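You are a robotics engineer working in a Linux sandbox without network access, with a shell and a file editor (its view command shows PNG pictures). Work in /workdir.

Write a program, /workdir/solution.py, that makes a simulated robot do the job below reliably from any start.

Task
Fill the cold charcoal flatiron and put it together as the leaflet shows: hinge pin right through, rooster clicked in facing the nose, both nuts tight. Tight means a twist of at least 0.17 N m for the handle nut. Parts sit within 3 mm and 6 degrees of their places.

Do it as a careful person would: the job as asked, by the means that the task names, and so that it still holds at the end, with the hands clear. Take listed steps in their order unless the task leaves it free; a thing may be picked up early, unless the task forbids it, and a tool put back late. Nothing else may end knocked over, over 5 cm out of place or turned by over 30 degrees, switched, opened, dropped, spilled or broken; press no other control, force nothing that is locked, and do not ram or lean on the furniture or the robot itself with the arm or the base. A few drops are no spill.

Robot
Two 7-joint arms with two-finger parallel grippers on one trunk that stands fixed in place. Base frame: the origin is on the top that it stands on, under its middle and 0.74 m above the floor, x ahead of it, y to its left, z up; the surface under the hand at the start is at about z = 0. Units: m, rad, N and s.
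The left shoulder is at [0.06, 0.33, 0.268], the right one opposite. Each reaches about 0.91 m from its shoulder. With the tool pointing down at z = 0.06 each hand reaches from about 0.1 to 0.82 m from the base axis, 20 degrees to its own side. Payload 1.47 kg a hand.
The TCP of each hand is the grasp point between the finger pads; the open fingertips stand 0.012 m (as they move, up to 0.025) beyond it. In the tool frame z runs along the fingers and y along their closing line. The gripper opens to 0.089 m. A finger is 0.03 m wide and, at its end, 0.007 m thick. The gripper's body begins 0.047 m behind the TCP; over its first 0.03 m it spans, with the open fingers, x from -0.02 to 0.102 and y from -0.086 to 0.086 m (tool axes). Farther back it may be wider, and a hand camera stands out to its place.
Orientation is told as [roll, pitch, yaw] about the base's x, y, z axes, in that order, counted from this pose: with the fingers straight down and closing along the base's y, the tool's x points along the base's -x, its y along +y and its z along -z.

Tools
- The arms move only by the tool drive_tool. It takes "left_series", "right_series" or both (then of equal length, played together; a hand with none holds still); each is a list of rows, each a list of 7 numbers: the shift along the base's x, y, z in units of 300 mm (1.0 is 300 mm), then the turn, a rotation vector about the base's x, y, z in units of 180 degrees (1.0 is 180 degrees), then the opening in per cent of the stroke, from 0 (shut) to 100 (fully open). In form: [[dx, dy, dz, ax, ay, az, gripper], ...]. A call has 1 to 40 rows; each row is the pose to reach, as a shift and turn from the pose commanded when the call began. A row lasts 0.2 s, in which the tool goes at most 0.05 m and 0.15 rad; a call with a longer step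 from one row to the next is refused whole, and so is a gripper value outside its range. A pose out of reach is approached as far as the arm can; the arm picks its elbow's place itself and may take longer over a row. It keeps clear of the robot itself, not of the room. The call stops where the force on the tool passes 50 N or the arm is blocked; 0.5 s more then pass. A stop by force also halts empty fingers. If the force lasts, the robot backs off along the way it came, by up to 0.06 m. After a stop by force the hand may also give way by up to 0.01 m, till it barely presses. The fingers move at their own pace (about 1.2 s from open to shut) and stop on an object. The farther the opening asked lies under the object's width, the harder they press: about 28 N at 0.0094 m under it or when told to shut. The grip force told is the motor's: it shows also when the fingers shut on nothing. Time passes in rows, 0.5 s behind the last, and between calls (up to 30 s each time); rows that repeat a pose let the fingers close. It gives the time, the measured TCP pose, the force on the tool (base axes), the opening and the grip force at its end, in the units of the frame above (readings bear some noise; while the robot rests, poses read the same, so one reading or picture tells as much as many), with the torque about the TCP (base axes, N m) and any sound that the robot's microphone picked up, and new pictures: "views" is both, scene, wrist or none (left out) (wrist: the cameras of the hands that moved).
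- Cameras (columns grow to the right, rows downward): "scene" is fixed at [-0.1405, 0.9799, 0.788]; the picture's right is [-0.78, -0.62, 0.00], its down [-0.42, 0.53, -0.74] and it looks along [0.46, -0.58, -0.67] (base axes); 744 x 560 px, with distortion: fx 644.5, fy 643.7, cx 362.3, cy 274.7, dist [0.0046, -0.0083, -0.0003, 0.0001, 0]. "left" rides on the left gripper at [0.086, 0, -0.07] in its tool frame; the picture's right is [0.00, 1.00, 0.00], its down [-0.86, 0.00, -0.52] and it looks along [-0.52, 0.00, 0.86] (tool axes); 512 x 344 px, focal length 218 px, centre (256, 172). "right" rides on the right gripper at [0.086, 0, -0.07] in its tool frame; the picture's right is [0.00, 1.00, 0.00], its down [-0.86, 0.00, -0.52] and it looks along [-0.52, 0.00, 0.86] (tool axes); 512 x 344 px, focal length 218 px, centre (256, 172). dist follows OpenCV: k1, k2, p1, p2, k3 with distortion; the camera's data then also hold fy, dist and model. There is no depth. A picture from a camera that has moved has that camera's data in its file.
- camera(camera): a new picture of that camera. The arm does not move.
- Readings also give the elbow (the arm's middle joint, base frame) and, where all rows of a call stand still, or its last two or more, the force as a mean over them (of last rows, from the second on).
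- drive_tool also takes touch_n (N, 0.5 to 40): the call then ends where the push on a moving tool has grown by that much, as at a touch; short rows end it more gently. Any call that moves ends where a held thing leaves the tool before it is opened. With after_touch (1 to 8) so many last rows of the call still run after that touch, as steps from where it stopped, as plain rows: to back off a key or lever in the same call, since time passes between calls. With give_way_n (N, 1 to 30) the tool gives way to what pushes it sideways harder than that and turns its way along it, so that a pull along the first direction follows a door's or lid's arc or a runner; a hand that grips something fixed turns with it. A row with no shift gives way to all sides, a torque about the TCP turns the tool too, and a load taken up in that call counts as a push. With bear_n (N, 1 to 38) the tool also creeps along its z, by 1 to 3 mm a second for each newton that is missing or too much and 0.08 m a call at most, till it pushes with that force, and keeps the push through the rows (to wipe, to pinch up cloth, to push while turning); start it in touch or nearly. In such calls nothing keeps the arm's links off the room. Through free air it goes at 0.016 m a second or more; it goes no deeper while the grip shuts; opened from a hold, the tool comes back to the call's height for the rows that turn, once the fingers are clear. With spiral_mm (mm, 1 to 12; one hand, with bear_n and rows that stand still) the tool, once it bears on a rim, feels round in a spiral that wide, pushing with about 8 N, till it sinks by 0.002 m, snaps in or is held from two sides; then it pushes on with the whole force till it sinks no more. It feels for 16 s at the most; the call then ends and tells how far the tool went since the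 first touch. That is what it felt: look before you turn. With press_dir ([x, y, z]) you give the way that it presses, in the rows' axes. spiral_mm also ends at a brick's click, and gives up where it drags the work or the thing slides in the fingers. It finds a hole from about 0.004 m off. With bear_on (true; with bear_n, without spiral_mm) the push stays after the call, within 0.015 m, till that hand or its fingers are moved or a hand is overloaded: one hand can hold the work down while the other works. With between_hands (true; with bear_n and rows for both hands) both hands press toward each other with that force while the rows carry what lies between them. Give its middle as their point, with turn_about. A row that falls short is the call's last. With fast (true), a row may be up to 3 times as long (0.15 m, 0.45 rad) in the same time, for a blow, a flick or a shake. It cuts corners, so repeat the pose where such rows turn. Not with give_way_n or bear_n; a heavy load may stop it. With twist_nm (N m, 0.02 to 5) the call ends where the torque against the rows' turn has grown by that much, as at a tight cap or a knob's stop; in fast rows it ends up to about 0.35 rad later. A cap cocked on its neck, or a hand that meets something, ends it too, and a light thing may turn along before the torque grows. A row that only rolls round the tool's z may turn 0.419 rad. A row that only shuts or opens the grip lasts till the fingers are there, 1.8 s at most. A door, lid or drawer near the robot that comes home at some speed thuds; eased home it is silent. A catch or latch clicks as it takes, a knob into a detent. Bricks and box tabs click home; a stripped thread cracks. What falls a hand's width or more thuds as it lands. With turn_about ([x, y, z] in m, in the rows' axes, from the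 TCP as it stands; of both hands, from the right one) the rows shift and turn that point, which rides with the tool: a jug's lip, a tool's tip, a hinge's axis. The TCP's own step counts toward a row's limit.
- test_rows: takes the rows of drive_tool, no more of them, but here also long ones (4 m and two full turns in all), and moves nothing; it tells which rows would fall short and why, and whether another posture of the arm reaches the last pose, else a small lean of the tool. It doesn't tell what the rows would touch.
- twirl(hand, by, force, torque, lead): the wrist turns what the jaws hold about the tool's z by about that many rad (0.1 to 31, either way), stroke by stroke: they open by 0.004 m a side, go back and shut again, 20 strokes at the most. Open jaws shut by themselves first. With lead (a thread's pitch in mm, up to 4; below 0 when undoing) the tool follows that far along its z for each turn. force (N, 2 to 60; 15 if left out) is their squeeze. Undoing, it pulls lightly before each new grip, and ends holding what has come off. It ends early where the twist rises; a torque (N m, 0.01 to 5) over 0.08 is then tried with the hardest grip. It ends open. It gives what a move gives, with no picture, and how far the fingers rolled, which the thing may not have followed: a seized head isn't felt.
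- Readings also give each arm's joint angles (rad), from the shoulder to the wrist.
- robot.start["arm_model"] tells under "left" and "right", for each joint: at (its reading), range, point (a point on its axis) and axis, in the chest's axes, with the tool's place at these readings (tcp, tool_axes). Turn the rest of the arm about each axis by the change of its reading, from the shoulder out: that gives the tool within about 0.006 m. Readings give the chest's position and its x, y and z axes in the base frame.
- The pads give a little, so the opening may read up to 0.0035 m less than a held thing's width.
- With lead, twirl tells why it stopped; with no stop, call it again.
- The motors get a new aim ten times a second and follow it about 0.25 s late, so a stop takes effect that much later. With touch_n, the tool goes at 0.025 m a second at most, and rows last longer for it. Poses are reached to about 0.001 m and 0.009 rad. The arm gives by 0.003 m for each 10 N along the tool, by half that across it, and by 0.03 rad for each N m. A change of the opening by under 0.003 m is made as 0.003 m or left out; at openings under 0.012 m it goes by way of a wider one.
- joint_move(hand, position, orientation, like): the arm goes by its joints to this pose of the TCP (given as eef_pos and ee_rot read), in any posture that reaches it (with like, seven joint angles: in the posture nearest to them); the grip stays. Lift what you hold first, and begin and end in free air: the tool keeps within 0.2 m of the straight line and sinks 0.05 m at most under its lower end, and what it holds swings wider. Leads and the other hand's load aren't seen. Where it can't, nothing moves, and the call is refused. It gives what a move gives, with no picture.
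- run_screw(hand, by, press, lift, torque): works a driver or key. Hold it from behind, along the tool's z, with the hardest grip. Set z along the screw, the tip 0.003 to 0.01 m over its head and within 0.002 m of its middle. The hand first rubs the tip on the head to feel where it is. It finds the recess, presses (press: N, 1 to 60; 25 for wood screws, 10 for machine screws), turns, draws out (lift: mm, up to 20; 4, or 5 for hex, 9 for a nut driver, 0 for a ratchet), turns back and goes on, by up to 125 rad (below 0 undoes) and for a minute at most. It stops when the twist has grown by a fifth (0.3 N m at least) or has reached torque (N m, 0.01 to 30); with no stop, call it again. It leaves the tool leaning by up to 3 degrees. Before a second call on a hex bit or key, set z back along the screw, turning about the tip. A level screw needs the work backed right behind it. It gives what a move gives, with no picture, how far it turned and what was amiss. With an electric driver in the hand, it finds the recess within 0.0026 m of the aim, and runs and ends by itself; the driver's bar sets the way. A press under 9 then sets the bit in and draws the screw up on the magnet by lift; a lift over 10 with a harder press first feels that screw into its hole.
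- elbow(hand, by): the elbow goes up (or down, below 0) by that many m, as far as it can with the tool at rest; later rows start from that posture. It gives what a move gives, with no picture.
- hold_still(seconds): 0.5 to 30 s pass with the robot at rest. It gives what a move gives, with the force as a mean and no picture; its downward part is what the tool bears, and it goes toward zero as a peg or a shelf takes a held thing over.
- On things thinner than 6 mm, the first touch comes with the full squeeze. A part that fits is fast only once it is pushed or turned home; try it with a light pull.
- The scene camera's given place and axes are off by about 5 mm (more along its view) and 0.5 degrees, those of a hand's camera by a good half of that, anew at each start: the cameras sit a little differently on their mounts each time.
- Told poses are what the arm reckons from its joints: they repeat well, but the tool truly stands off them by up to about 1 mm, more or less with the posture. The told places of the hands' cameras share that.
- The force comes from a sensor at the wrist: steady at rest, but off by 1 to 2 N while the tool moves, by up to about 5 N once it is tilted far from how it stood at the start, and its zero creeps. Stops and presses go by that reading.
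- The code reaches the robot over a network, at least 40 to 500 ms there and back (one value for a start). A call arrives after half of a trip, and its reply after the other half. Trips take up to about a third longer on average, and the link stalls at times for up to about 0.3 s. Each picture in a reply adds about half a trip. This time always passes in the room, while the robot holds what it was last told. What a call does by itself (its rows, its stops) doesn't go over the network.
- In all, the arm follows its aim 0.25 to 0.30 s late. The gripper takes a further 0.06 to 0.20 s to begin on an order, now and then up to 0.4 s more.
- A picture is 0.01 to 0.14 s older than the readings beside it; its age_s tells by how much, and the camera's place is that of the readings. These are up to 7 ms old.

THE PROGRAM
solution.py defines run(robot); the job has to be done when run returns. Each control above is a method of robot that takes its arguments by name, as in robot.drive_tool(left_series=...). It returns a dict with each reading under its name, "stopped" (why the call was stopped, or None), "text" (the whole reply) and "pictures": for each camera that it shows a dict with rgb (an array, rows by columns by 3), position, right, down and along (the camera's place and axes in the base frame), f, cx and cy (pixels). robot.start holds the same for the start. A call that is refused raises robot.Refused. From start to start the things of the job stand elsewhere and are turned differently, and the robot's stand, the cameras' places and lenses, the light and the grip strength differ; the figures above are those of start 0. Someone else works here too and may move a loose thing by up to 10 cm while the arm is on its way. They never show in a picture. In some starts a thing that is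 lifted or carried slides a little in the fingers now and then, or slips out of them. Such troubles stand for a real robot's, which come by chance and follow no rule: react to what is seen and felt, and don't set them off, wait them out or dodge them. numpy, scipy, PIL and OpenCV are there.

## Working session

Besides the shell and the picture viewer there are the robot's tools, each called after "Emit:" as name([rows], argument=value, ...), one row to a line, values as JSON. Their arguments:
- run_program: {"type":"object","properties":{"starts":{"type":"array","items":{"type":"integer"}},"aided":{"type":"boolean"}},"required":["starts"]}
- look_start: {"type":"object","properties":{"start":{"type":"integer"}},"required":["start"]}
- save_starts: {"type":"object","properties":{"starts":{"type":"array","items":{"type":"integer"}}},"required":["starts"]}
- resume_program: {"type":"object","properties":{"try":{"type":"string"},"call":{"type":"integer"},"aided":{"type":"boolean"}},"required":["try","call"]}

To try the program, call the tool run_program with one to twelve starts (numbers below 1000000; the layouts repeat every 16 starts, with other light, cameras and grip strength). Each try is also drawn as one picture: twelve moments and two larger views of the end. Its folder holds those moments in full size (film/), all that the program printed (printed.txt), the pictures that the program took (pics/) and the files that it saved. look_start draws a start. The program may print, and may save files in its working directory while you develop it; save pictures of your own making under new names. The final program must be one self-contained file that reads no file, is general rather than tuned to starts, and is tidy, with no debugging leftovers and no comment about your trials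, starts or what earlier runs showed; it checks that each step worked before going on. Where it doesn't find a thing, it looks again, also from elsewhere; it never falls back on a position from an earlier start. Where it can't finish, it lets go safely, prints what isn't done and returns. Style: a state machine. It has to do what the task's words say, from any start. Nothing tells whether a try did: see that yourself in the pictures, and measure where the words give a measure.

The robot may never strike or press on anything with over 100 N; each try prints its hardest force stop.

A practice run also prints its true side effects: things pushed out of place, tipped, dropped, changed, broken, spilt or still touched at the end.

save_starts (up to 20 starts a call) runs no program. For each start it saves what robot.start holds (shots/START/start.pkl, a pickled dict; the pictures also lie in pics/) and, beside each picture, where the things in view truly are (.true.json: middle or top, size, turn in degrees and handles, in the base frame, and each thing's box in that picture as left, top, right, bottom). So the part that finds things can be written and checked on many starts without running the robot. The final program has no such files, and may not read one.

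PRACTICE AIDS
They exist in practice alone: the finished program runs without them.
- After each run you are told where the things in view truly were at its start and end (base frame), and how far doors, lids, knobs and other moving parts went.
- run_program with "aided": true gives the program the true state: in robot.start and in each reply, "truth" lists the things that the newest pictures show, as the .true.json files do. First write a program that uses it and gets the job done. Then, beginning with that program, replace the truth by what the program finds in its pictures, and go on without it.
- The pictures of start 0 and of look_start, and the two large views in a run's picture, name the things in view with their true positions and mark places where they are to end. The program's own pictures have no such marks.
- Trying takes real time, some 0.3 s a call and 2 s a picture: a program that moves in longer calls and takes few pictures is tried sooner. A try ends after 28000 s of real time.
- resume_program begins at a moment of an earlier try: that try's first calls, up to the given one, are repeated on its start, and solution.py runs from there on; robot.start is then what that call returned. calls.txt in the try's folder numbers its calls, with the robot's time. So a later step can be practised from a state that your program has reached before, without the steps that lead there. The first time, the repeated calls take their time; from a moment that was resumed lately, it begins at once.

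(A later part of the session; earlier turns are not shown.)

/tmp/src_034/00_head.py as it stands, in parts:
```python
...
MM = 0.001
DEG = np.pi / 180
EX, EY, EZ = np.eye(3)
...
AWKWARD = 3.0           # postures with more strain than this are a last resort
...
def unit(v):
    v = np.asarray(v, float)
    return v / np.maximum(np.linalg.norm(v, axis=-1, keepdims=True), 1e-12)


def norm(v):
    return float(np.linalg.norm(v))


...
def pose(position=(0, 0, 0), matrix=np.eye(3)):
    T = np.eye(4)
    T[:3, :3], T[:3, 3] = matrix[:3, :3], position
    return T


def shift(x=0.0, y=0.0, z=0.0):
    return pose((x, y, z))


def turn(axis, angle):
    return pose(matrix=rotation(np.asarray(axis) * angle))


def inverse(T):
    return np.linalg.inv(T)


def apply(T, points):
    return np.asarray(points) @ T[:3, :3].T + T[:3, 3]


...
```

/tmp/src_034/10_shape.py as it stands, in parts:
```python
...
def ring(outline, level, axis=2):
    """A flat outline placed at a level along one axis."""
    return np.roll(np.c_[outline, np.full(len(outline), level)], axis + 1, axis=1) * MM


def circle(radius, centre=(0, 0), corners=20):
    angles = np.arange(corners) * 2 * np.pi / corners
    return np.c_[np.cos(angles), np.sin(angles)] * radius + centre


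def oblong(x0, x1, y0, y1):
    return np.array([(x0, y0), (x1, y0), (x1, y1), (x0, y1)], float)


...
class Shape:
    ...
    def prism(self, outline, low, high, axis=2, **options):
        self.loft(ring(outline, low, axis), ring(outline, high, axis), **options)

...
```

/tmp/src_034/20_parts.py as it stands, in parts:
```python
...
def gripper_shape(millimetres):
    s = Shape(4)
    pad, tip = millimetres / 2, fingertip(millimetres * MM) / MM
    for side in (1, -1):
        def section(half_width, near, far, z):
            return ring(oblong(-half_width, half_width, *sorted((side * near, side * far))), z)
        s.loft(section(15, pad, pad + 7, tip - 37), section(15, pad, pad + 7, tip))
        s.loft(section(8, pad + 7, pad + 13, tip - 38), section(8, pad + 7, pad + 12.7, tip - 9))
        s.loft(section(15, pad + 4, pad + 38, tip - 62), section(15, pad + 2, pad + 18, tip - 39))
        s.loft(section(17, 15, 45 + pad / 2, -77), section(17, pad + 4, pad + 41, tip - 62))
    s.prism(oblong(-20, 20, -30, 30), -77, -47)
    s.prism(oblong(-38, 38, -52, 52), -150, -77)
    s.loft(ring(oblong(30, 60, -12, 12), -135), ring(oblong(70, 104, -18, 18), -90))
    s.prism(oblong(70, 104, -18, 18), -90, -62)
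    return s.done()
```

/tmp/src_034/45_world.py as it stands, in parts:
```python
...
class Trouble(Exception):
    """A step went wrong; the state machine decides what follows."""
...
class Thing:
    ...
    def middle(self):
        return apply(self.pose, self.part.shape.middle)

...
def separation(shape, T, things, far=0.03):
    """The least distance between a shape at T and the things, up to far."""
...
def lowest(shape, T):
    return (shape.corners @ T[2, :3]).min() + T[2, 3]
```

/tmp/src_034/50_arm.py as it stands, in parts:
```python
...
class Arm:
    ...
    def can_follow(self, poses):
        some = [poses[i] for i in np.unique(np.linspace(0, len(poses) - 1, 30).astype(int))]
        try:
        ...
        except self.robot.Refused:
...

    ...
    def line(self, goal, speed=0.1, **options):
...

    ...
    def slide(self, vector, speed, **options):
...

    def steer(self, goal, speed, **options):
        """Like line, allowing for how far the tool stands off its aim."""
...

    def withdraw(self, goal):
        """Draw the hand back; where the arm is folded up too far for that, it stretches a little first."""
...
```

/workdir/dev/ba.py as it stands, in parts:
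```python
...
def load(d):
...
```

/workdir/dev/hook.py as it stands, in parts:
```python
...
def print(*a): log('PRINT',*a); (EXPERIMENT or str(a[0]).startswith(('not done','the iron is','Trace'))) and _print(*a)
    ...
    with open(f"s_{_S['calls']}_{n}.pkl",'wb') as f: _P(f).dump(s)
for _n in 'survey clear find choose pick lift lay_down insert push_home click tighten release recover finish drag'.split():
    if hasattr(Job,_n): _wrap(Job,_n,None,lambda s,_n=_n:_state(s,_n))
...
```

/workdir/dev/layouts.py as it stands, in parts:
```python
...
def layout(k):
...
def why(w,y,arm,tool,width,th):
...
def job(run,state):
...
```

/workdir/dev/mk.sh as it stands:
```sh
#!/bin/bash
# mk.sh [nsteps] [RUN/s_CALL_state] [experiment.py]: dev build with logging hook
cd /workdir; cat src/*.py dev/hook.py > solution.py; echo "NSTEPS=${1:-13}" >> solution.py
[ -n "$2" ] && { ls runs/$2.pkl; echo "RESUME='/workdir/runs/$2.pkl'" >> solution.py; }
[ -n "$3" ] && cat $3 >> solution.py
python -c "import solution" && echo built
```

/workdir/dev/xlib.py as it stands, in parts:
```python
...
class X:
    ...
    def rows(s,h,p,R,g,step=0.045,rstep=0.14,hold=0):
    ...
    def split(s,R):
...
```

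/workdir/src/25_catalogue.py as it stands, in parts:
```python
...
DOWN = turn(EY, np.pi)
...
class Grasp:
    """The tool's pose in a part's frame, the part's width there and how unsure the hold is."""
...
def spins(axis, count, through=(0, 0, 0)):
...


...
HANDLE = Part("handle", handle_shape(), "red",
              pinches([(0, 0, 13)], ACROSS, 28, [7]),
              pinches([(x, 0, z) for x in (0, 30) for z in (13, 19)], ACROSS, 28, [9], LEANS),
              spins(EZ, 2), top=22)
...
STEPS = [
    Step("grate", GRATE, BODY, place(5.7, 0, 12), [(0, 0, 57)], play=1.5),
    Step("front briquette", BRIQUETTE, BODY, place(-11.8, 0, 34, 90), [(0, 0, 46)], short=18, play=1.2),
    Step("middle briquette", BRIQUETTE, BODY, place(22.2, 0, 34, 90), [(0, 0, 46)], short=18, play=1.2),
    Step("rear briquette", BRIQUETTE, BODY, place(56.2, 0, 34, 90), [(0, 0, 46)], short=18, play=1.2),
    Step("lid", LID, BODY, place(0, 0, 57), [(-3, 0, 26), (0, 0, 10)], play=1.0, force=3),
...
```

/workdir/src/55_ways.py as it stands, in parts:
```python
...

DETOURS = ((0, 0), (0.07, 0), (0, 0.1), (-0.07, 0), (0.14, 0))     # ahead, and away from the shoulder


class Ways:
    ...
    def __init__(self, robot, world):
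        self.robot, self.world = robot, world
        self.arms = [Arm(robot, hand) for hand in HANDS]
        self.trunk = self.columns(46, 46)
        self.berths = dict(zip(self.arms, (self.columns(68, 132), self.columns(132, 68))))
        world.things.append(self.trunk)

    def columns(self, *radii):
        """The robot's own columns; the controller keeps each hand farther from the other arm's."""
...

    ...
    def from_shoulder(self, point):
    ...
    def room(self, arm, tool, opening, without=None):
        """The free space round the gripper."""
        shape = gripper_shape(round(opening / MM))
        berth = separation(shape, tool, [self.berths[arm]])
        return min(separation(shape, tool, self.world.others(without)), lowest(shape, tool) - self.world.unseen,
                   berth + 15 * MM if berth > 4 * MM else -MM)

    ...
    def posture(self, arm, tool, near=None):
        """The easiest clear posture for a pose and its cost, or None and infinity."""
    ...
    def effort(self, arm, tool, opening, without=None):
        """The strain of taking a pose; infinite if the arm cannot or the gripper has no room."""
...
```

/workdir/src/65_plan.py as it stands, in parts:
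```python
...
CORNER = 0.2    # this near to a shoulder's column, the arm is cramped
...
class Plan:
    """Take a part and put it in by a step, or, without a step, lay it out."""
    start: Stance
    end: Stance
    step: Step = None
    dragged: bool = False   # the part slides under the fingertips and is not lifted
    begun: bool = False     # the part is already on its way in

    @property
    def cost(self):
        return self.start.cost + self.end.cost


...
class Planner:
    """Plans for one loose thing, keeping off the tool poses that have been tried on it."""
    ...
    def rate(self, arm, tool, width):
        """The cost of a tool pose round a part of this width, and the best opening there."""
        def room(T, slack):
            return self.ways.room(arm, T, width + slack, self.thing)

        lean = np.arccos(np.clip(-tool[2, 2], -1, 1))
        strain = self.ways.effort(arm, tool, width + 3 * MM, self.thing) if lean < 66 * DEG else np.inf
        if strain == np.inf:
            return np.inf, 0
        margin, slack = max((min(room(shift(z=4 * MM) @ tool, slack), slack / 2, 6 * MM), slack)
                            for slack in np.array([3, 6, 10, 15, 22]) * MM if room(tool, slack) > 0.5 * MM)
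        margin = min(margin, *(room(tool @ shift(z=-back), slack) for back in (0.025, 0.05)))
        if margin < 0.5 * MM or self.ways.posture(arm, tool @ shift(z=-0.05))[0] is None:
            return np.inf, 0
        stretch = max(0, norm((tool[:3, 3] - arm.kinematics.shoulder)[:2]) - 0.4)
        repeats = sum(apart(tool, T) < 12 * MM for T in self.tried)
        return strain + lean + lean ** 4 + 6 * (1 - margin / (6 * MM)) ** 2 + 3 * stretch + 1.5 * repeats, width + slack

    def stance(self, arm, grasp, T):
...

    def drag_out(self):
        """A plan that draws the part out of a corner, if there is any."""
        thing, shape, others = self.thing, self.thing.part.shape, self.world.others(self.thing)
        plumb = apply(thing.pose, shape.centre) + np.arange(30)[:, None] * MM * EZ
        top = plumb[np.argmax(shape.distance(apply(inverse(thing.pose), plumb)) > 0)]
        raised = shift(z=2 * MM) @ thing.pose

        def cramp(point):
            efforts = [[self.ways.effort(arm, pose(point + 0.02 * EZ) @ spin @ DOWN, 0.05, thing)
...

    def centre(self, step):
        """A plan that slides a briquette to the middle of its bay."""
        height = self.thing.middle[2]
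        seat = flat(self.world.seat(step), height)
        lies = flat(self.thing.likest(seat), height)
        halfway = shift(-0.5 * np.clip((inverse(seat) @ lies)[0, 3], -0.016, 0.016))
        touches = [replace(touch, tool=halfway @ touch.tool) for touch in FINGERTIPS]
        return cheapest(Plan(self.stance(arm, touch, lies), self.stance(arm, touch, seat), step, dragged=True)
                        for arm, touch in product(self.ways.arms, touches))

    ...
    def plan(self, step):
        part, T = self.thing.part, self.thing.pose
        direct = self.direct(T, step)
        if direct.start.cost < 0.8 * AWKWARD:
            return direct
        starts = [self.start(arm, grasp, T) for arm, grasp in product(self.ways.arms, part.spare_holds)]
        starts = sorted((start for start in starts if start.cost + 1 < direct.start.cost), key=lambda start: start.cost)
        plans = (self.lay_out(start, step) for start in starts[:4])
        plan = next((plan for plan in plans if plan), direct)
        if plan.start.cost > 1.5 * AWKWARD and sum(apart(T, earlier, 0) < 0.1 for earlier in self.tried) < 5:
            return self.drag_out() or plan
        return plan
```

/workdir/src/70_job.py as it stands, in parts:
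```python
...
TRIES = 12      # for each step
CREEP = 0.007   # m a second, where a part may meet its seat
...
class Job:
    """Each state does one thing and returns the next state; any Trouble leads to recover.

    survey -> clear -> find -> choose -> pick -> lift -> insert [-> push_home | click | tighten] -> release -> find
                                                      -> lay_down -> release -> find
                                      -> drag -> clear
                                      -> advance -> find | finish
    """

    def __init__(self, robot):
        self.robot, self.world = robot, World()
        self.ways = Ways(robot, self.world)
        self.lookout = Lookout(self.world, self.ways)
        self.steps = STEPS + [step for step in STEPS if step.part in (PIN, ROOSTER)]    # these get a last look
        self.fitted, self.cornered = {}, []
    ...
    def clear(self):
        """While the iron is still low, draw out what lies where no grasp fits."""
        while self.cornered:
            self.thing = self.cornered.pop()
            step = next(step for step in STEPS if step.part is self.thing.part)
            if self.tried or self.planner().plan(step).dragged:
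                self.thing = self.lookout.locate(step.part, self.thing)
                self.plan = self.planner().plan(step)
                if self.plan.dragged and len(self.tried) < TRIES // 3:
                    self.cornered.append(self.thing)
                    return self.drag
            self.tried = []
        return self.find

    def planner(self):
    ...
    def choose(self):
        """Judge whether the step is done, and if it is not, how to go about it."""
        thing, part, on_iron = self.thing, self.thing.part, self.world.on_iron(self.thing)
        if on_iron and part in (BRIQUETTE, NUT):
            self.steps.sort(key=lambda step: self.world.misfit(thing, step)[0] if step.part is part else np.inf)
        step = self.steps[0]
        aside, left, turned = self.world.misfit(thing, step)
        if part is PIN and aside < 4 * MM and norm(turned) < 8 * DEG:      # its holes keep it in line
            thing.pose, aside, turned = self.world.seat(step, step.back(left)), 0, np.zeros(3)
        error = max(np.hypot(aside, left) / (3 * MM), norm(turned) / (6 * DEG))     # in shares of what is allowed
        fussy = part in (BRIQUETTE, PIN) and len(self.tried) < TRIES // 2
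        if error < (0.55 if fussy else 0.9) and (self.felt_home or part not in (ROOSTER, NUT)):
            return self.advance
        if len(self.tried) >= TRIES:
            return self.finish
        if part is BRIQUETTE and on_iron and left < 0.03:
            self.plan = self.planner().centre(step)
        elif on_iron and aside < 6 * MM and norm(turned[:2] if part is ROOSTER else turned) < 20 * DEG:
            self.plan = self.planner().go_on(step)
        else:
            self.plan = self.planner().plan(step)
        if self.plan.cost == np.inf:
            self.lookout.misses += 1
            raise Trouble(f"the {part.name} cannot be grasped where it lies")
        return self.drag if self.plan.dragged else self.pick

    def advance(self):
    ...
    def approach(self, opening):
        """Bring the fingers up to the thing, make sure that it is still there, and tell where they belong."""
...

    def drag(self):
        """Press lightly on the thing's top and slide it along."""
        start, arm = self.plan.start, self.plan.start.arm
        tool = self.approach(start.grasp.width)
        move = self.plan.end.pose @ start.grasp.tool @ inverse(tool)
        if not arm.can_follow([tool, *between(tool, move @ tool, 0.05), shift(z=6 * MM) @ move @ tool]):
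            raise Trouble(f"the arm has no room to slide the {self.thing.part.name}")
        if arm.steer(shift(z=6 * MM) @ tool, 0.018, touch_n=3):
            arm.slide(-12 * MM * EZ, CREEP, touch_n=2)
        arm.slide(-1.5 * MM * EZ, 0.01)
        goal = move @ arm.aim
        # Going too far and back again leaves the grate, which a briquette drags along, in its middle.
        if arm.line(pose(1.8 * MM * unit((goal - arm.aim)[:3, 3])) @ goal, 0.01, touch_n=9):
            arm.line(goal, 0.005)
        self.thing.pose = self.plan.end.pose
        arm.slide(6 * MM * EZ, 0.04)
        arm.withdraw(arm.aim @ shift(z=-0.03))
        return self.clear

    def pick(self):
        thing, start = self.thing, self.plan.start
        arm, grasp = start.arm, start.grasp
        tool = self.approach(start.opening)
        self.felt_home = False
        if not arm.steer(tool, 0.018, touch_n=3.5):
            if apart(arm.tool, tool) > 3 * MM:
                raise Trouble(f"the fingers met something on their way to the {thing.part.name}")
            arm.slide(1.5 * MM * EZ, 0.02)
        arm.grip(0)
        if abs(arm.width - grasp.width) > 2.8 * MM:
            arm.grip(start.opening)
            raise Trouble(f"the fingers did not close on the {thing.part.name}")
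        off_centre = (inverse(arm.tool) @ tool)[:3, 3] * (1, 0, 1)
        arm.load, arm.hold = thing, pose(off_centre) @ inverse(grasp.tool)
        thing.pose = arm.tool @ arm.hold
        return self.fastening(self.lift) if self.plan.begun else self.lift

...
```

View /workdir/runs/043_start54/film.png

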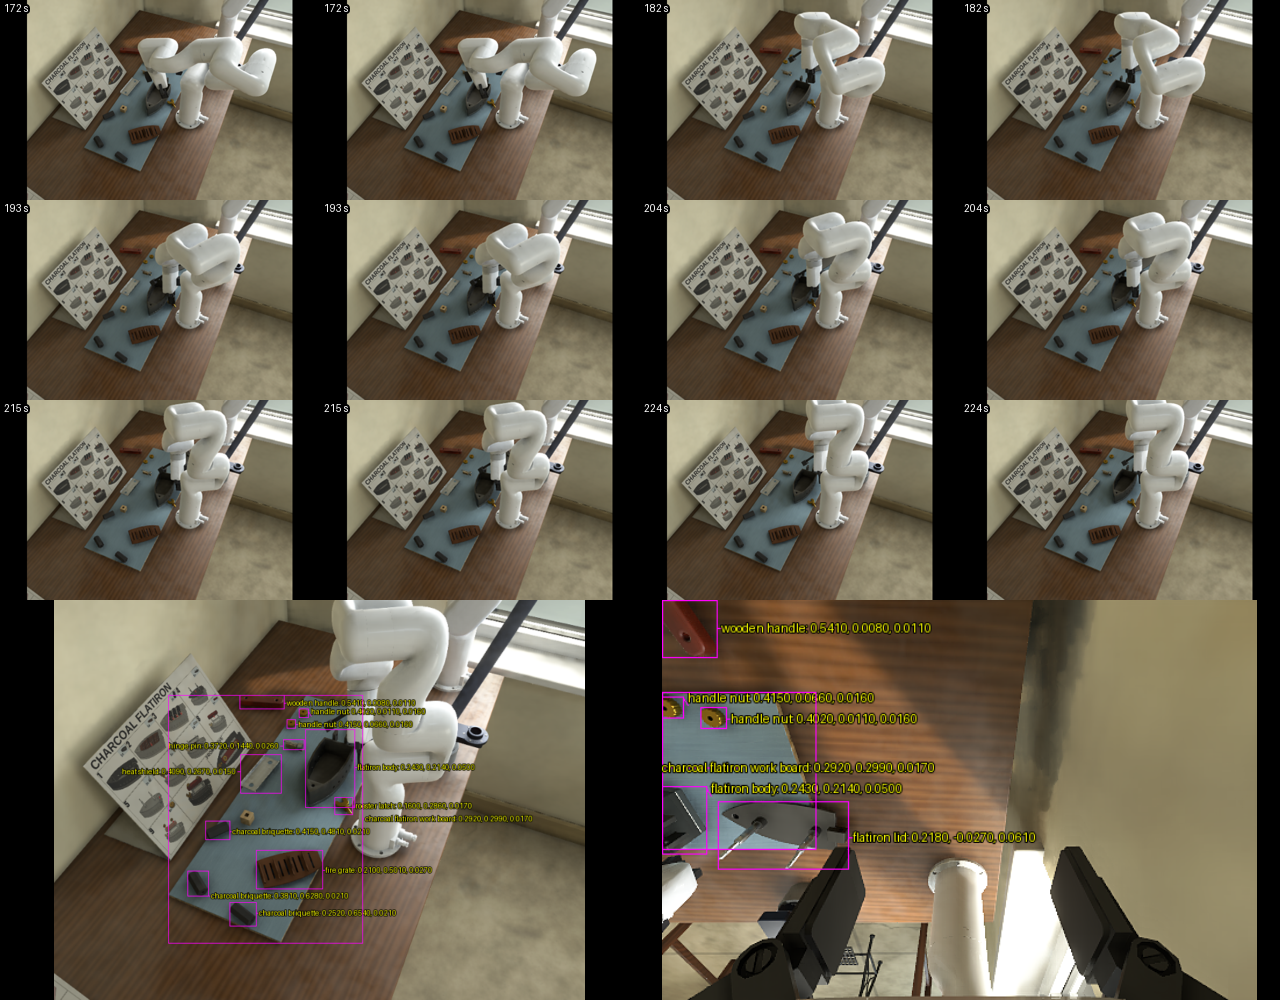

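```bash
cd /workdir; python - <<'EOF'
p='src/20_parts.py'; s=open(p).read()
s=s.replace("ring(oblong(70, 104, -18, 18), -90))","ring(oblong(68, 107, -21, 21), -90))").replace("s.prism(oblong(70, 104, -18, 18), -90, -62)","s.prism(oblong(68, 107, -21, 21), -90, -58)")
open(p,'w').write(s)
EOF
cat > /tmp/t.py <<'EOF'
exec(open('/workdir/dev/layouts.py').read())
import time
j=job('037_start54','84_drag'); w,y=j.world,j.ways; thing=j.thing; shape=thing.part.shape; arm=y.arms[0]; G=gripper_shape(0)
for psi,lat in product((270,),(0,5)):
    c=apply(thing.pose,shape.centre); c[2]=lowest(shape,thing.pose)+4*MM
    way=turn(EZ,psi*DEG)[:3,0]; out=[]; c=c+np.cross(EZ,way)*lat*MM
    for si,lean,sp in product(np.r_[np.arange(240,310,7.5),np.arange(60,120,7.5)],(24,30,36,42,50,58),(75,90,105,255,270,285)):
        tool=turn(turn(EZ,si*DEG)[:3,1],lean*DEG)@turn(EZ,(psi+sp)*DEG)@DOWN
        skin=apply(tool,G.skin); low=skin[:,2].min(); tip=skin[skin[:,2]<low+5*MM].mean(0); tip[2]=low
        T=next(T for T in (pose(c-tip-way*b*MM)@tool for b in range(10,200,2)) if separation(G,T,[thing],.005)>2*MM)
        sep=separation(G,T,w.iron); b=separation(G,T,[y.berths[arm]]); q,cost=y.posture(arm,T)
        if sep>MM and b>-3*MM and cost<6: out.append((cost,si,lean,sp,sep*1000,b*1000,q,(T[:3,3]+tip)*1000))
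    out.sort(key=lambda o:o[0]); print(psi,lat,len(out))
    for o in out[:14]: print(f"  {o[0]:.1f} side {o[1]} lean {o[2]} spin {o[3]} iron {o[4]:.0f} berth {o[5]:.0f}",o[6].round(2),o[7].round())
EOF
python /tmp/t.py; cat dev/w.py | head -12
```

```text
270 0 17
  0.1 side 75.0 lean 58 spin 75 iron 5 berth -2 [-0.55  0.13 -0.29  2.86  0.45  1.17  1.61] [166. 334.  13.]
  0.4 side 255.0 lean 50 spin 270 iron 5 berth -2 [ 1.45 -0.16 -0.26  3.04 -0.57  1.1   1.7 ] [166. 318.  13.]
  1.2 side 285.0 lean 36 spin 255 iron 1 berth 13 [ 1.49 -0.53 -0.84  3.06 -0.7   1.22  1.09] [166. 316.  13.]
  2.2 side 277.5 lean 36 spin 255 iron 2 berth 14 [ 1.78 -0.77 -1.14  3.06 -0.93  1.42  1.35] [166. 316.  13.]
  2.4 side 292.5 lean 30 spin 270 iron 3 berth 13 [ 1.58 -0.95 -1.19  3.07 -0.99  1.49  1.44] [166. 316.  13.]
  2.5 side 82.5 lean 42 spin 255 iron 2 berth 2 [-1.64 -0.52  1.02  3.07  0.87  1.29 -1.75] [166. 314.  13.]
  2.6 side 255.0 lean 42 spin 270 iron 3 berth -3 [ 2.12 -0.74 -1.23  3.07 -1.03  1.5   1.96] [166. 314.  13.]
  2.6 side 292.5 lean 30 spin 255 iron 4 berth 13 [ 1.6  -1.06 -1.24  3.07 -1.03  1.58  1.22] [166. 316.  13.]
  2.9 side 285.0 lean 30 spin 270 iron 4 berth 12 [ 1.71 -1.2  -1.32  3.06 -1.13  1.72  1.61] [166. 316.  13.]
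  3.1 side 285.0 lean 30 spin 255 iron 6 berth 13 [ 1.73 -1.3  -1.34  3.07 -1.15  1.81  1.4 ] [166. 314.  13.]
  3.5 side 307.5 lean 24 spin 270 iron 1 berth 12 [ 1.49 -1.71 -1.45  3.06 -1.24  2.08  1.48] [166. 318.  13.]
  3.6 side 277.5 lean 30 spin 270 iron 5 berth 8 [ 1.81 -1.6  -1.45  3.07 -1.28  2.11  1.79] [166. 318.  13.]
  3.6 side 277.5 lean 30 spin 255 iron 7 berth 12 [ 1.84 -1.66 -1.46  3.07 -1.28  2.16  1.57] [166. 314.  13.]
  3.6 side 262.5 lean 36 spin 270 iron 1 berth -0 [ 2.05 -1.47 -1.47  3.06 -1.28  2.09  2.01] [166. 316.  13.]
270 5 15
  0.2 side 97.5 lean 58 spin 255 iron 1 berth -2 [-1.02  0.02 -0.05  2.98  0.58  1.13 -1.88] [171. 312.  13.]
  0.3 side 255.0 lean 50 spin 270 iron 1 berth 6 [ 1.13 -0.13  0.07  3.02 -0.54  1.07  1.66] [171. 312.  13.]
  0.4 side 247.5 lean 50 spin 285 iron 1 berth -2 [ 1.36 -0.18 -0.09  3.06 -0.59  1.1   2.05] [171. 310.  13.]
  0.4 side 247.5 lean 50 spin 270 iron 2 berth -2 [ 1.32 -0.17 -0.05  3.06 -0.59  1.08  1.79] [171. 312.  13.]
  0.5 side 247.5 lean 58 spin 285 iron 2 berth 1 [ 0.97  0.03  0.38  2.96 -0.57  1.15  2.14] [171. 312.  13.]
  1.9 side 82.5 lean 42 spin 255 iron 2 berth 7 [-1.47 -0.41  0.82  3.07  0.78  1.2  -1.66] [171. 314.  13.]
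  2.1 side 255.0 lean 42 spin 270 iron 2 berth 4 [ 2.03 -0.58 -1.1   3.06 -0.95  1.35  1.88] [171. 310.  13.]
  2.9 side 285.0 lean 30 spin 255 iron 4 berth 18 [ 1.71 -1.21 -1.31  3.06 -1.12  1.73  1.35] [171. 314.  13.]
  2.9 side 262.5 lean 36 spin 270 iron 1 berth 5 [ 1.99 -1.03 -1.31  3.06 -1.15  1.67  1.88] [171. 310.  13.]
  3.4 side 277.5 lean 30 spin 270 iron 2 berth 13 [ 1.8  -1.45 -1.41  3.06 -1.25  1.97  1.75] [171. 316.  13.]
  3.4 side 277.5 lean 30 spin 255 iron 5 berth 17 [ 1.83 -1.53 -1.42  3.06 -1.25  2.04  1.53] [171. 312.  13.]
  3.6 side 90.0 lean 42 spin 255 iron 5 berth 1 [-1.85 -0.81  1.27  3.07  1.08  1.56 -1.96] [171. 312.  13.]
  3.8 side 255.0 lean 36 spin 270 iron 5 berth 0 [ 2.12 -1.58 -1.49  3.07 -1.33  2.19  2.09] [171. 310.  13.]
  4.2 side 82.5 lean 36 spin 255 iron 3 berth 5 [ 1.34  1.72 -1.61  3.04  1.35  2.32 -2.05] [171. 314.  13.]
#!/usr/bin/env python
"""w.py run n1 n2 ... [-z] : views with believed things overlaid -> /tmp/a.png"""
exec(open('/workdir/dev/lib.py').read())
def loadw(d,n):
    d=glob.glob(f'/workdir/runs/{d}')[0]; w=pickle.load(open(f'{d}/w_{int(n):03d}.pkl','rb')); w['pic']['rgb']=cv2.imdecode(w['pic']['rgb'],1)
    a=FA(); a.tool,a.width,a.mount,a.hand=w['tool'],w['width'],w['mount'],w['hand']; v=View(w['pic'],a); v.w=w
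    v.things=[Thing(BY[t[0]],t[1]) for t in w['things']]; v.load=next((t for t,u in zip(v.things,w['things']) if u[3]),None); v.iron=[t for t,u in zip(v.things,w['things']) if u[2]]; return v
def offline(d,n):
    """world and ways as they were at view n"""
    v=loadw(d,n); k=int(glob.glob(f'/workdir/runs/{d}')[0].split('start')[1])%16
    class R: start=pickle.load(open(f'/workdir/shots/{k}/start.pkl','rb')); Refused=KeyError
    w=World(); y=Ways(R,w); w.things=v.things; y.trunk=v.things[0]; w.iron=v.iron; w.board=v.things[1]; w.unseen=0
```

```bash
cd /workdir; cat > /tmp/t.py <<'EOF'
exec(open('/workdir/dev/layouts.py').read())
j=job('037_start54','84_drag'); w,y=j.world,j.ways; arm=y.arms[0]
R=pickle.load(open(sorted(glob.glob('runs/*/scan.pkl'))[-1],'rb'))
sh=arm.kinematics.shoulder; rows=[]
for key,T,wd,txt,(q,c),b in R:
    st='OK' if 'short' not in txt else 'other' if 'another posture' in txt else '--'
    if st!='--' or c<3:
        o=[]
        for W in (0,89):
            S=gripper_shape(W).skin; d=norm((apply(T,S)-sh)[:,:2],axis=1)*1000
            for m in ((S[:,2]>-.0769)&(S[:,0]<.03),)+(((S[:,2]<-.0769)&(S[:,0]<.04),S[:,0]>.04) if W else ()): o.append(d[m].min())
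        rows.append((st,o,key,c))
for st,o,key,c in sorted(rows,key=lambda r:(r[0],min(r[1]))): print(st,'shut %.0f open %.0f body %.0f cam %.0f'%tuple(o),key[0],*[float(k) for k in key[1:]],f'{c:.1f}')
EOF
python /tmp/t.py
```

```text
Traceback (most recent call last):
  File "/tmp/t.py", line 10, in <module>
    S=gripper_shape(W).skin; d=norm((apply(T,S)-sh)[:,:2],axis=1)*1000
                               ~~~~^^^^^^^^^^^^^^^^^^^^^^^^^^^^^^
TypeError: norm() got an unexpected keyword argument 'axis'
```

```bash
cd /workdir; sed -i 's/d=norm((apply(T,S)-sh)\[:,:2\],axis=1)/d=np.linalg.norm((apply(T,S)-sh)[:,:2],axis=1)/' /tmp/t.py; python /tmp/t.py
```

```text
-- shut 55 open 14 body 37 cam 97 rake 105.0 50.0 210.0 2.9
-- shut 55 open 14 body 33 cam 86 press 277.5 58.0 180.0 1.9
-- shut 56 open 14 body 37 cam 79 rake 240.0 50.0 330.0 2.1
-- shut 56 open 15 body 43 cam 98 rake 105.0 60.0 210.0 1.5
-- shut 57 open 15 body 36 cam 80 press 217.5 58.0 0.0 1.7
-- shut 54 open 17 body 39 cam 114 rake 240.0 60.0 300.0 1.7
-- shut 64 open 22 body 42 cam 87 press 225.0 50.0 0.0 2.2
-- shut 65 open 22 body 48 cam 86 press 225.0 58.0 0.0 1.8
-- shut 62 open 23 body 39 cam 88 press 270.0 58.0 180.0 2.7
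-- shut 58 open 24 body 39 cam 115 rake 240.0 50.0 300.0 2.1
-- shut 57 open 24 body 34 cam 82 rake 60.0 60.0 330.0 2.8
-- shut 70 open 28 body 53 cam 91 press 232.5 50.0 0.0 2.2
-- shut 71 open 32 body 60 cam 91 press 232.5 58.0 0.0 1.9
-- shut 62 open 34 body 48 cam 134 rake 105.0 60.0 240.0 0.9
-- shut 75 open 37 body 64 cam 94 press 240.0 50.0 0.0 1.1
-- shut 76 open 39 body 64 cam 94 press 247.5 40.0 0.0 2.9
-- shut 76 open 39 body 64 cam 134 press 247.5 40.0 180.0 2.2
-- shut 83 open 73 body 65 cam 42 rake 255.0 50.0 90.0 0.4
-- shut 77 open 44 body 73 cam 94 press 240.0 58.0 0.0 2.0
-- shut 80 open 48 body 76 cam 94 press 247.5 50.0 0.0 1.2
-- shut 71 open 58 body 50 cam 142 rake 240.0 50.0 270.0 2.1
-- shut 83 open 80 body 97 cam 50 rake 75.0 60.0 90.0 0.1
-- shut 59 open 52 body 55 cam 147 rake 240.0 50.0 210.0 2.1
-- shut 75 open 70 body 53 cam 147 rake 105.0 50.0 270.0 2.8
-- shut 77 open 54 body 71 cam 161 rake 90.0 60.0 240.0 0.2
-- shut 79 open 58 body 65 cam 59 rake 90.0 50.0 60.0 0.4
-- shut 79 open 58 body 65 cam 156 rake 90.0 50.0 240.0 0.4
-- shut 76 open 72 body 71 cam 162 rake 105.0 60.0 300.0 0.2
OK shut 83 open 56 body 85 cam 95 press 247.5 58.0 0.0 2.1
OK shut 81 open 60 body 60 cam 94 press 67.5 58.0 180.0 inf
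OK shut 82 open 76 body 61 cam 155 rake 255.0 40.0 270.0 2.8
OK shut 90 open 61 body 97 cam 96 press 255.0 58.0 0.0 2.0
OK shut 81 open 64 body 69 cam 165 press 22.5 18.0 180.0 inf
OK shut 83 open 73 body 65 cam 162 rake 255.0 50.0 270.0 0.4
OK shut 85 open 69 body 74 cam 171 press 15.0 18.0 180.0 inf
OK shut 88 open 88 body 69 cam 162 rake 270.0 30.0 270.0 inf
OK shut 88 open 75 body 80 cam 175 press 7.5 18.0 180.0 inf
OK shut 87 open 93 body 80 cam 175 rake 285.0 30.0 270.0 2.9
OK shut 87 open 81 body 87 cam 179 press 0.0 18.0 180.0 inf
OK shut 82 open 91 body 87 cam 176 rake 330.0 18.0 270.0 inf
OK shut 82 open 90 body 88 cam 182 rake 300.0 30.0 270.0 1.9
OK shut 86 open 87 body 92 cam 182 press 352.5 18.0 180.0 7.0
OK shut 86 open 94 body 95 cam 184 press 345.0 18.0 180.0 7.0
OK shut 87 open 100 body 96 cam 186 press 337.5 18.0 180.0 6.3
other shut 113 open 100 body 58 cam 88 press 90.0 50.0 180.0 inf
other shut 104 open 89 body 59 cam 91 press 82.5 50.0 180.0 inf
other shut 81 open 64 body 69 cam 62 press 22.5 18.0 0.0 inf
other shut 96 open 78 body 62 cam 93 press 75.0 50.0 180.0 inf
```

```bash
cd /workdir; cat > /tmp/t.py <<'EOF'
exec(open('/workdir/dev/layouts.py').read())
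import os
out=[]
for f in sorted(glob.glob('runs/03[457]*/s_*_lift.pkl')):
    run=f.split('/')[1]; st=os.path.basename(f)[2:]
    try: j=job(run,st)
    except Exception as e: continue
    s=j.plan.start; arm=s.arm; S=gripper_shape(round(s.opening/MM)).skin
    d=np.linalg.norm((apply(arm.tool,S)-arm.kinematics.shoulder)[:,:2],axis=1)*1000
    a=d[(S[:,2]>-.0769)&(S[:,0]<.03)].min(); b=d[S[:,0]>.04].min()
    if min(a,b)<95: print(run,st,j.thing.part.name,f'jaws {a:.0f} cam {b:.0f} all {d.min():.0f}')
EOF
python /tmp/t.py; cat dev/t_plan.py
```

```text
034_start25 197_lift.pkl briquette jaws 104 cam 68 all 68
035_start44 202_lift.pkl briquette jaws 90 cam 200 all 90
037_start58 128_lift.pkl briquette jaws 91 cam 204 all 91
exec(open('/workdir/dev/layouts.py').read()); __name__='__main__'
def one(k):
    w,y=layout(k); out=[f'{k}:']; t0=time.time()
    for th in [t for t in w.things if t.part.holds and y.from_shoulder(t.middle)<CORNER]:
        for i in range(4):
            p=Planner(w,y,th).plan(next(s for s in STEPS if s.part is th.part))
            if not p.dragged: break
            out.append(f'[{th.part.name} {p.start.cost:.0f}D{p.end.cost:.0f}{((p.end.pose-th.pose)[:2,3]*1000).round()}]'); th.pose=p.end.pose
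    for st in STEPS:
        if not w.loose(st.part): out.append(st.name[:5]+' ?'); th=Thing(st.part,w.seat(st)); w.things.append(th); w.iron.append(th); continue
        th=w.loose(st.part)[0]; s=st.part.name.split()[-1][:4]
        for i in range(5):
            p=Planner(w,y,th).plan(st)
            if p.cost==np.inf: s+=f' FAIL{th.middle.round(3)}'; break
            lean=np.degrees(np.arccos(min(1,-(p.start.pose@p.start.grasp.tool)[2,2])))
            s+=f" {p.start.arm.hand[0].upper()}{p.start.cost:.0f}{'>' if p.step else 'D' if p.dragged else '~'}{p.end.cost:.0f}"+(f'@{lean:.0f}' if not p.step else ''); s+=str(((p.end.pose-th.pose)[:2,3]*1000).round())*p.dragged; th.pose=w.seat(p.step) if p.step else p.end.pose
            if p.step and p.step.name==st.name: break
        th.pose=w.seat(st); w.iron.append(th); out+=[s+',']*(len(s)>10+5*(st.part is ROOSTER) or 'R' in s)
    return ' '.join(out)+f' {time.time()-t0:.0f}s'
import multiprocessing as mp
for o in mp.Pool(2).imap(one,[int(i) for i in sys.argv[1:]] or range(16)): print(o,flush=True)
```

```bash
cd /workdir; cat dev/ed.py; python - <<'EOF'
exec(open('dev/ed.py').read())
def rep(p,a,b):
    s=open(p).read(); assert s.count(a)==1,(p,a,s.count(a)); open(p,'w').write(s.replace(a,b))
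def between(p,a,b,new):
    s=open(p).read(); i=s.index(a); k=s.index(b,i); open(p,'w').write(s[:i]+new+s[k:])
W,P,J='src/55_ways.py','src/65_plan.py','src/70_job.py'
rep(W,"(self.columns(68, 132), self.columns(132, 68))","(self.columns(58, 132), self.columns(132, 58))")
rep(W,'''        berth = separation(shape, tool, [self.berths[arm]])
''','''        jaws = apply(tool, shape.skin[(shape.skin[:, 2] > -0.076) & (shape.skin[:, 0] < 0.03)])
        berth = min(separation(shape, tool, [self.berths[arm]]),
                    np.hypot(*(jaws - arm.kinematics.shoulder).T[:2]).min() - JAWS_BERTH)
''')
rep(W,'''     # ahead, and away from the shoulder
''','''     # ahead, and away from the shoulder
JAWS_BERTH = 0.077      # the controller keeps the jaws this far from the axis of their own arm's column
''')
between(P,"    def drag_out(self):","    def centre(self, step):",'''    def behind(self, way, tool):
        """The tool, turned as it is, with its shut fingertips low down behind the thing."""
        thing, gripper = self.thing, gripper_shape(0)
        skin = apply(tool, gripper.skin)
        offset = apply(thing.pose, thing.part.shape.centre) - skin[skin[:, 2] < skin[:, 2].min() + 12 * MM].mean(0)
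        offset[2] = lowest(thing.part.shape, thing.pose) + 4 * MM - skin[:, 2].min()
        while separation(gripper, pose(offset) @ tool, [thing], 5 * MM) < 2.5 * MM:
            offset -= 2.5 * MM * way
        return Grasp(inverse(thing.pose) @ pose(offset) @ tool, 0, 2 * abs(tool[2, 0]))

    def shove_out(self):
        """A plan that pushes the part out of a corner, if there is any."""
        thing, shape, others = self.thing, self.thing.part.shape, self.world.others(self.thing)
        raised = shift(z=2 * MM) @ thing.pose

        def cramp(point):
            efforts = [[self.ways.effort(arm, pose(point + 0.025 * EZ) @ spin @ DOWN, 0.05, thing)
                        for arm in self.ways.arms] for spin in spins(EZ, 8)]
            return np.minimum(np.min(efforts, 1), AWKWARD).mean() + 15 * max(0, CORNER - self.ways.from_shoulder(point))

        def toll(move):
            free = min(separation(shape, pose(move * i / 30) @ raised, others, 3 * MM) for i in range(1, 31))
            return 7 * norm(move) - 300 * free + 2 * cramp(thing.middle + move) if free > -2.5 * MM else np.inf

        lanes = [[(toll(way * length), way * length) for length in (30, 60, 90, 130, 180)]
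                 for way in ring(circle(1, corners=36), 0)]
        plans = [(np.inf, None)]
        for lane in sorted(lanes, key=lambda lane: min(cost for cost, _ in lane))[:4]:
            way = unit(lane[0][1])
            facing = turn(EZ, np.arctan2(way[0], -way[1])) @ DOWN
            touches = [self.behind(way, turn(side[:3, 1], lean) @ spin @ facing)
                       for side, lean, spin in product(spins(EZ, 24), np.radians([12, 30, 40, 50]), spins(EZ, 2))]
            starts = [self.stance(arm, touch, thing.pose) for arm, touch in product(self.ways.arms, touches)]
            for start, (cost, move) in product(sorted(starts, key=lambda start: start.cost)[:10], lane):
                if start.cost + 2 * cost < min(cost for cost, _ in plans):
                    stances = [self.stance(start.arm, start.grasp, pose(move * i / 6) @ thing.pose) for i in range(1, 7)]
                    plans.append((start.cost + max(stance.cost for stance in stances) + 2 * cost,
                                  Plan(start, stances[-1], sliding=True)))
        return min(plans, key=lambda plan: plan[0])[1]

''')
rep(P,"self.drag_out() or plan","self.shove_out() or plan")
rep(P,"step, dragged=True)","step, sliding=True)")
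rep(P,"    dragged: bool = False   # the part slides under the fingertips and is not lifted","    sliding: bool = False   # the fingertips slide the part along and do not lift it")
rep(P,'''        margin, slack = max((min(room(shift(z=4 * MM) @ tool, slack), slack / 2, 6 * MM), slack)
                            for slack in np.array([3, 6, 10, 15, 22]) * MM if room(tool, slack) > 0.5 * MM)
''','''        margin, slack = max((min(room(shift(z=4 * MM) @ tool, slack), slack / 2 if width else 1, 6 * MM), slack)
                            for slack in np.array([3, 6, 10, 15, 22]) * MM if room(tool, slack) > 0.5 * MM)
''')
rep(J,"self.planner().plan(step).dragged","self.planner().plan(step).sliding")
rep(J,"if self.plan.dragged and len(self.tried) < TRIES // 3:","if self.plan.sliding and len(self.tried) < TRIES // 2:")
rep(J,'''                    return self.drag
''','''                    return self.shove
''')
rep(J,"        return self.drag if self.plan.dragged else self.pick\n","        if self.plan.sliding:\n            return self.centre if self.plan.step else self.shove\n        return self.pick\n")
rep(J,"                                      -> drag -> clear\n","                                      -> shove -> clear\n                                      -> centre -> find\n")
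rep(J,"draw out what lies where no grasp fits","push out what lies where no grasp fits")
between(J,"    def drag(self):","    def pick(self):",'''    def approach_to_slide(self):
        """Like approach, for a thing that is to slide; also tells the move."""
        start = self.plan.start
        tool = self.approach(start.grasp.width)
        move = self.plan.end.pose @ start.grasp.tool @ inverse(tool)
        if not start.arm.can_follow([tool, *between(tool, move @ tool, 0.05), shift(z=6 * MM) @ move @ tool]):
            raise Trouble(f"the arm has no room to slide the {self.thing.part.name}")
        return tool, move

    def shove(self):
        """Put the fingertips down behind the thing and push it along."""
        arm = self.plan.start.arm
        tool, move = self.approach_to_slide()
        if not arm.steer(tool, 0.012, touch_n=3.5):
            raise Trouble(f"the fingers met something on their way behind the {self.thing.part.name}")
        arm.line(move @ arm.aim, 0.012, touch_n=6)
        self.thing.pose = pose((arm.tool - tool)[:3, 3] * (1, 1, 0)) @ self.thing.pose
        arm.slide(-2 * MM * unit(move[:3, 3]), 0.012, touch_n=6)
        arm.withdraw(arm.aim @ shift(z=-0.04))
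        return self.clear

    def centre(self):
        """Press lightly on a briquette's top and slide it to the middle of its bay."""
        arm = self.plan.start.arm
        tool, move = self.approach_to_slide()
        if arm.steer(shift(z=6 * MM) @ tool, 0.018, touch_n=3):
            arm.slide(-12 * MM * EZ, CREEP, touch_n=2)
        arm.slide(-1.5 * MM * EZ, 0.01)
        goal = move @ arm.aim
        # Going too far and back again leaves the grate, which the briquette drags along, in its middle.
        if arm.line(pose(1.8 * MM * unit((goal - arm.aim)[:3, 3])) @ goal, 0.01, touch_n=9):
            arm.line(goal, 0.005)
        self.thing.pose = self.plan.end.pose
        arm.slide(6 * MM * EZ, 0.04)
        arm.withdraw(arm.aim @ shift(z=-0.03))
        return self.find

''')
for f in ('dev/hook.py','dev/t_plan.py'):
    s=open(f).read().replace('.dragged','.sliding').replace("finish drag'","finish shove centre'"); open(f,'w').write(s)
EOF
sed -i 's/< 0.1 for earlier in self.tried) < 5:/< 0.1 for earlier in self.tried) < 6:/' src/65_plan.py; python dev/t_plan.py
```

```text
def sub(f,a,b,n=1):
    import glob
    f=glob.glob('/workdir/src/'+f+'*')[0]
    s=open(f).read(); assert a in s,(f,a); open(f,'w').write(s.replace(a,b,n))
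def cut(f,a,z,b):
    """replace from a up to (not including) z"""
    import glob
    f=glob.glob('/workdir/src/'+f+'*')[0]
    s=open(f).read(); i=s.index(a); j=s.index(z,i+1) if z else len(s); open(f,'w').write(s[:i]+b+s[j:])
0: briq L0~0@15 L0>2, roos L2~1@16 L1>3 L0>0, 10s
1: grat L0~0@15 L0>0, roos L0~0@0 L1>3 L0>1, nut L1~0@15 L0>0, 19s
2: briq L3~1@42 L0>3, 7s
3: shie L0~0@0 L0>1, 6s
4: roos L2~3@20 L1>3 L0>1, 12s
5: briq L0~0@15 L0>3, lid R0>1, roos L0~0@0 L1>2 L0>0, shie L0~0@0 L0>0, 19s
6: [rooster 6D5[  0. -30.]] [rooster 2D1[  -0. -130.]] 29s
7: shie L0~0@0 L0>0, 6s
8: briq L0~0@15 L0>6, roos L1~0@15 L2>2 L0>1, 13s
9: [briquette 2D2[  0. -30.]] briq L1~1@30 L0>2, briq L0~1@20 L0>3, hand FAIL[ 0.42 -0.09  0.01], 33s
10: briq L1~1@30 L0>4, roos L0~0@0 L1>3 L0>1, nut L0~1@9 L0>0, 17s
11: briq L2~1@30 L0>2, 8s
12: briq L1~0@19 L0>4, briq L1~1@30 L0>4, shie L0~0@0 L0>1, 17s
13: briq L1~1@30 L0>4, roos L1~1@13 L1>3 L0>1, 12s
14: briq L1~0@15 L0>3, nut R1~0@15 L0>0, 14s
15: grat R1>0, briq L1~1@30 L0>3, roos L0~0@0 L1>3 L0>0, hand R0>1, nut R0>0, nut R0~1@3 R0>0, 17s
```

```bash
cd /workdir; grep -h "plan.*handle\|inspect handle" runs/034_start25/log.txt runs/035_start41/log.txt | cut -c1-150; grep -B3 "plan.*handle" runs/035_start41/log.txt | cut -c1-130 | head -5; cat > /tmp/t.py <<'EOF'
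exec(open('/workdir/dev/layouts.py').read())
import os
for run in ('034_start25','035_start41'):
  for f in sorted(glob.glob(f'runs/{run}/s_*_pick.pkl'),key=lambda f:int(f.split('_')[-2])):
    j=job(run,os.path.basename(f)[2:])
    if j.thing.part is HANDLE:
        s=j.plan.start; print(f,s.cost,why(j.world,j.ways,s.arm,s.pose@s.grasp.tool,s.opening,j.thing))
        j.ways.berths=dict(zip(j.ways.arms,(j.ways.columns(58,132),j.ways.columns(132,58))))
        p=Planner(j.world,j.ways,j.thing).plan(STEPS[8]); print('  now',p.start.cost,p.end.cost,p.step and p.step.name,p.sliding, j.world.things[3].pose[:3,3])
w,y=layout(9); print(w.things[3].pose[:3,3])
EOF
python /tmp/t.py
```

```text
646 989s   v123 inspect handle True 0.74 [424.1 -87.1  15.8] TRUE d=[ 0.1 -0.1 -0.2] yaw -0/0 tilt 24/24
646 989s   plan left handle  1.1+0.0 open 38,50 lean 24 cpu 0 
688 1148s   v124 inspect handle True 0.78 [423.6 -87.8  15.4] TRUE d=[-0.4 -0.8 -0.6] yaw -0/0 tilt 23/24
688 1148s   plan left handle  1.1+0.0 open 38,50 lean 23 cpu 0 
688 1148s   v124 in_place True [0.78, 0.77] [-0.  0.  0.][-0.  0.  0.] TRUE d=[-0.4 -0.8 -0.6] yaw -0/0 tilt 23/24
688 1148s   v124 inspect handle True 0.78 [423.6 -87.8  15.4] TRUE d=[-0.4 -0.8 -0.6] yaw -0/0 tilt 23/24
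688 1148s CHOOSE handle cpu 90
688 1148s   plan left handle  1.1+0.0 open 38,50 lean 23 cpu 0 
runs/034_start25/s_646_pick.pkl 1.0958833248822195 left r=0.560 z=0.034 [[ 1.05  0.82 -0.13  1.41 -0.14  1.26  1.  ]] c=[0.01] armroom=[138.63] berth=30 [] low 1.3
  now 1.0958833248822195 0.01076195366350173 handle False [0.62 0.3  0.  ]
runs/035_start41/s_688_pick.pkl 1.0852067099134477 left r=0.560 z=0.034 [[ 1.05  0.81 -0.14  1.43 -0.14  1.25  1.  ]] c=[0.01] armroom=[138.9] berth=30 [] low 1.1
  now 1.0852067099134477 0.004208848477323671 handle False [ 0.62  0.3  -0.  ]
[0.61 0.3  0.  ]
```

```bash
cd /workdir; cat > /tmp/x.py <<'EOF'
def EXPERIMENT(j):
    y=j.ways; y.berths=dict(zip(y.arms,(y.columns(58,132),y.columns(132,58))))
    del j.survey; j.tried=[]; j.cornered=[j.thing]; j.plan=None
    Job.survey=lambda s:s.clear; Job.find=lambda s:None
    j.run()
EOF
dev/mk.sh 13 037_start54/s_84_drag /tmp/x.py
```

```text
runs/037_start54/s_84_drag.pkl
built
```

Emit:
resume_program(try="037_start54", call=84, aided=true)

```text
start 54: the program ran to its end; ended at 173 s after 0 calls; force stops 0; side effects: none; picture: runs/044_start54/film.png
truly, at the start (base frame, m): fire grate middle [0.21, 0.502, 0.027], turned 42.0 degrees; charcoal briquette middle [0.381, 0.629, 0.021], turned 57.0 degrees; charcoal briquette middle [0.252, 0.655, 0.021], turned -105.0 degrees; charcoal briquette middle [0.415, 0.482, 0.021], turned -35.0 degrees; flatiron lid middle [0.218, -0.026, 0.061], turned -102.0 degrees; hinge pin middle [0.372, 0.145, 0.026], turned -90.0 degrees; heat shield middle [0.409, 0.268, 0.015], turned 85.0 degrees; wooden handle middle [0.541, 0.008, 0.011], turned -163.0 degrees; rooster latch middle [0.161, 0.289, 0.017], turned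 50.0 degrees; handle nut middle [0.415, 0.067, 0.016], turned -108.0 degrees; handle nut middle [0.402, 0.012, 0.016], turned -80.0 degrees; charcoal flatiron leaflet middle [0.577, 0.382, 0.133], turned -90.0 degrees; charcoal flatiron work board middle [0.292, 0.3, 0.017], turned -90.0 degrees; flatiron body middle [0.242, 0.299, 0.05], turned -90.0 degrees
truly, at the end (base frame, m): fire grate middle [0.21, 0.502, 0.027], turned 42.0 degrees; charcoal briquette middle [0.381, 0.629, 0.021], turned 57.0 degrees; charcoal briquette middle [0.252, 0.655, 0.021], turned -105.0 degrees; charcoal briquette middle [0.415, 0.482, 0.021], turned -35.0 degrees; flatiron lid middle [0.218, -0.026, 0.061], turned -102.0 degrees; hinge pin middle [0.372, 0.145, 0.026], turned -90.0 degrees; heat shield middle [0.409, 0.268, 0.015], turned 85.0 degrees; wooden handle middle [0.541, 0.008, 0.011], turned -163.0 degrees; rooster latch middle [0.161, 0.289, 0.017], turned 50.0 degrees; handle nut middle [0.415, 0.067, 0.016], turned -108.0 degrees; handle nut middle [0.402, 0.012, 0.016], turned -80.0 degrees; flatiron body middle [0.242, 0.299, 0.05], turned -90.0 degrees; charcoal flatiron work board middle [0.292, 0.3, 0.017], turned -90.0 degrees; charcoal flatiron leaflet middle [0.577, 0.382, 0.133], turned -90.0 degrees
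```

```bash
cd /workdir; dev/L 044_start54 0 999 | grep -v in_place | head -50
```

```text
(no output)
```

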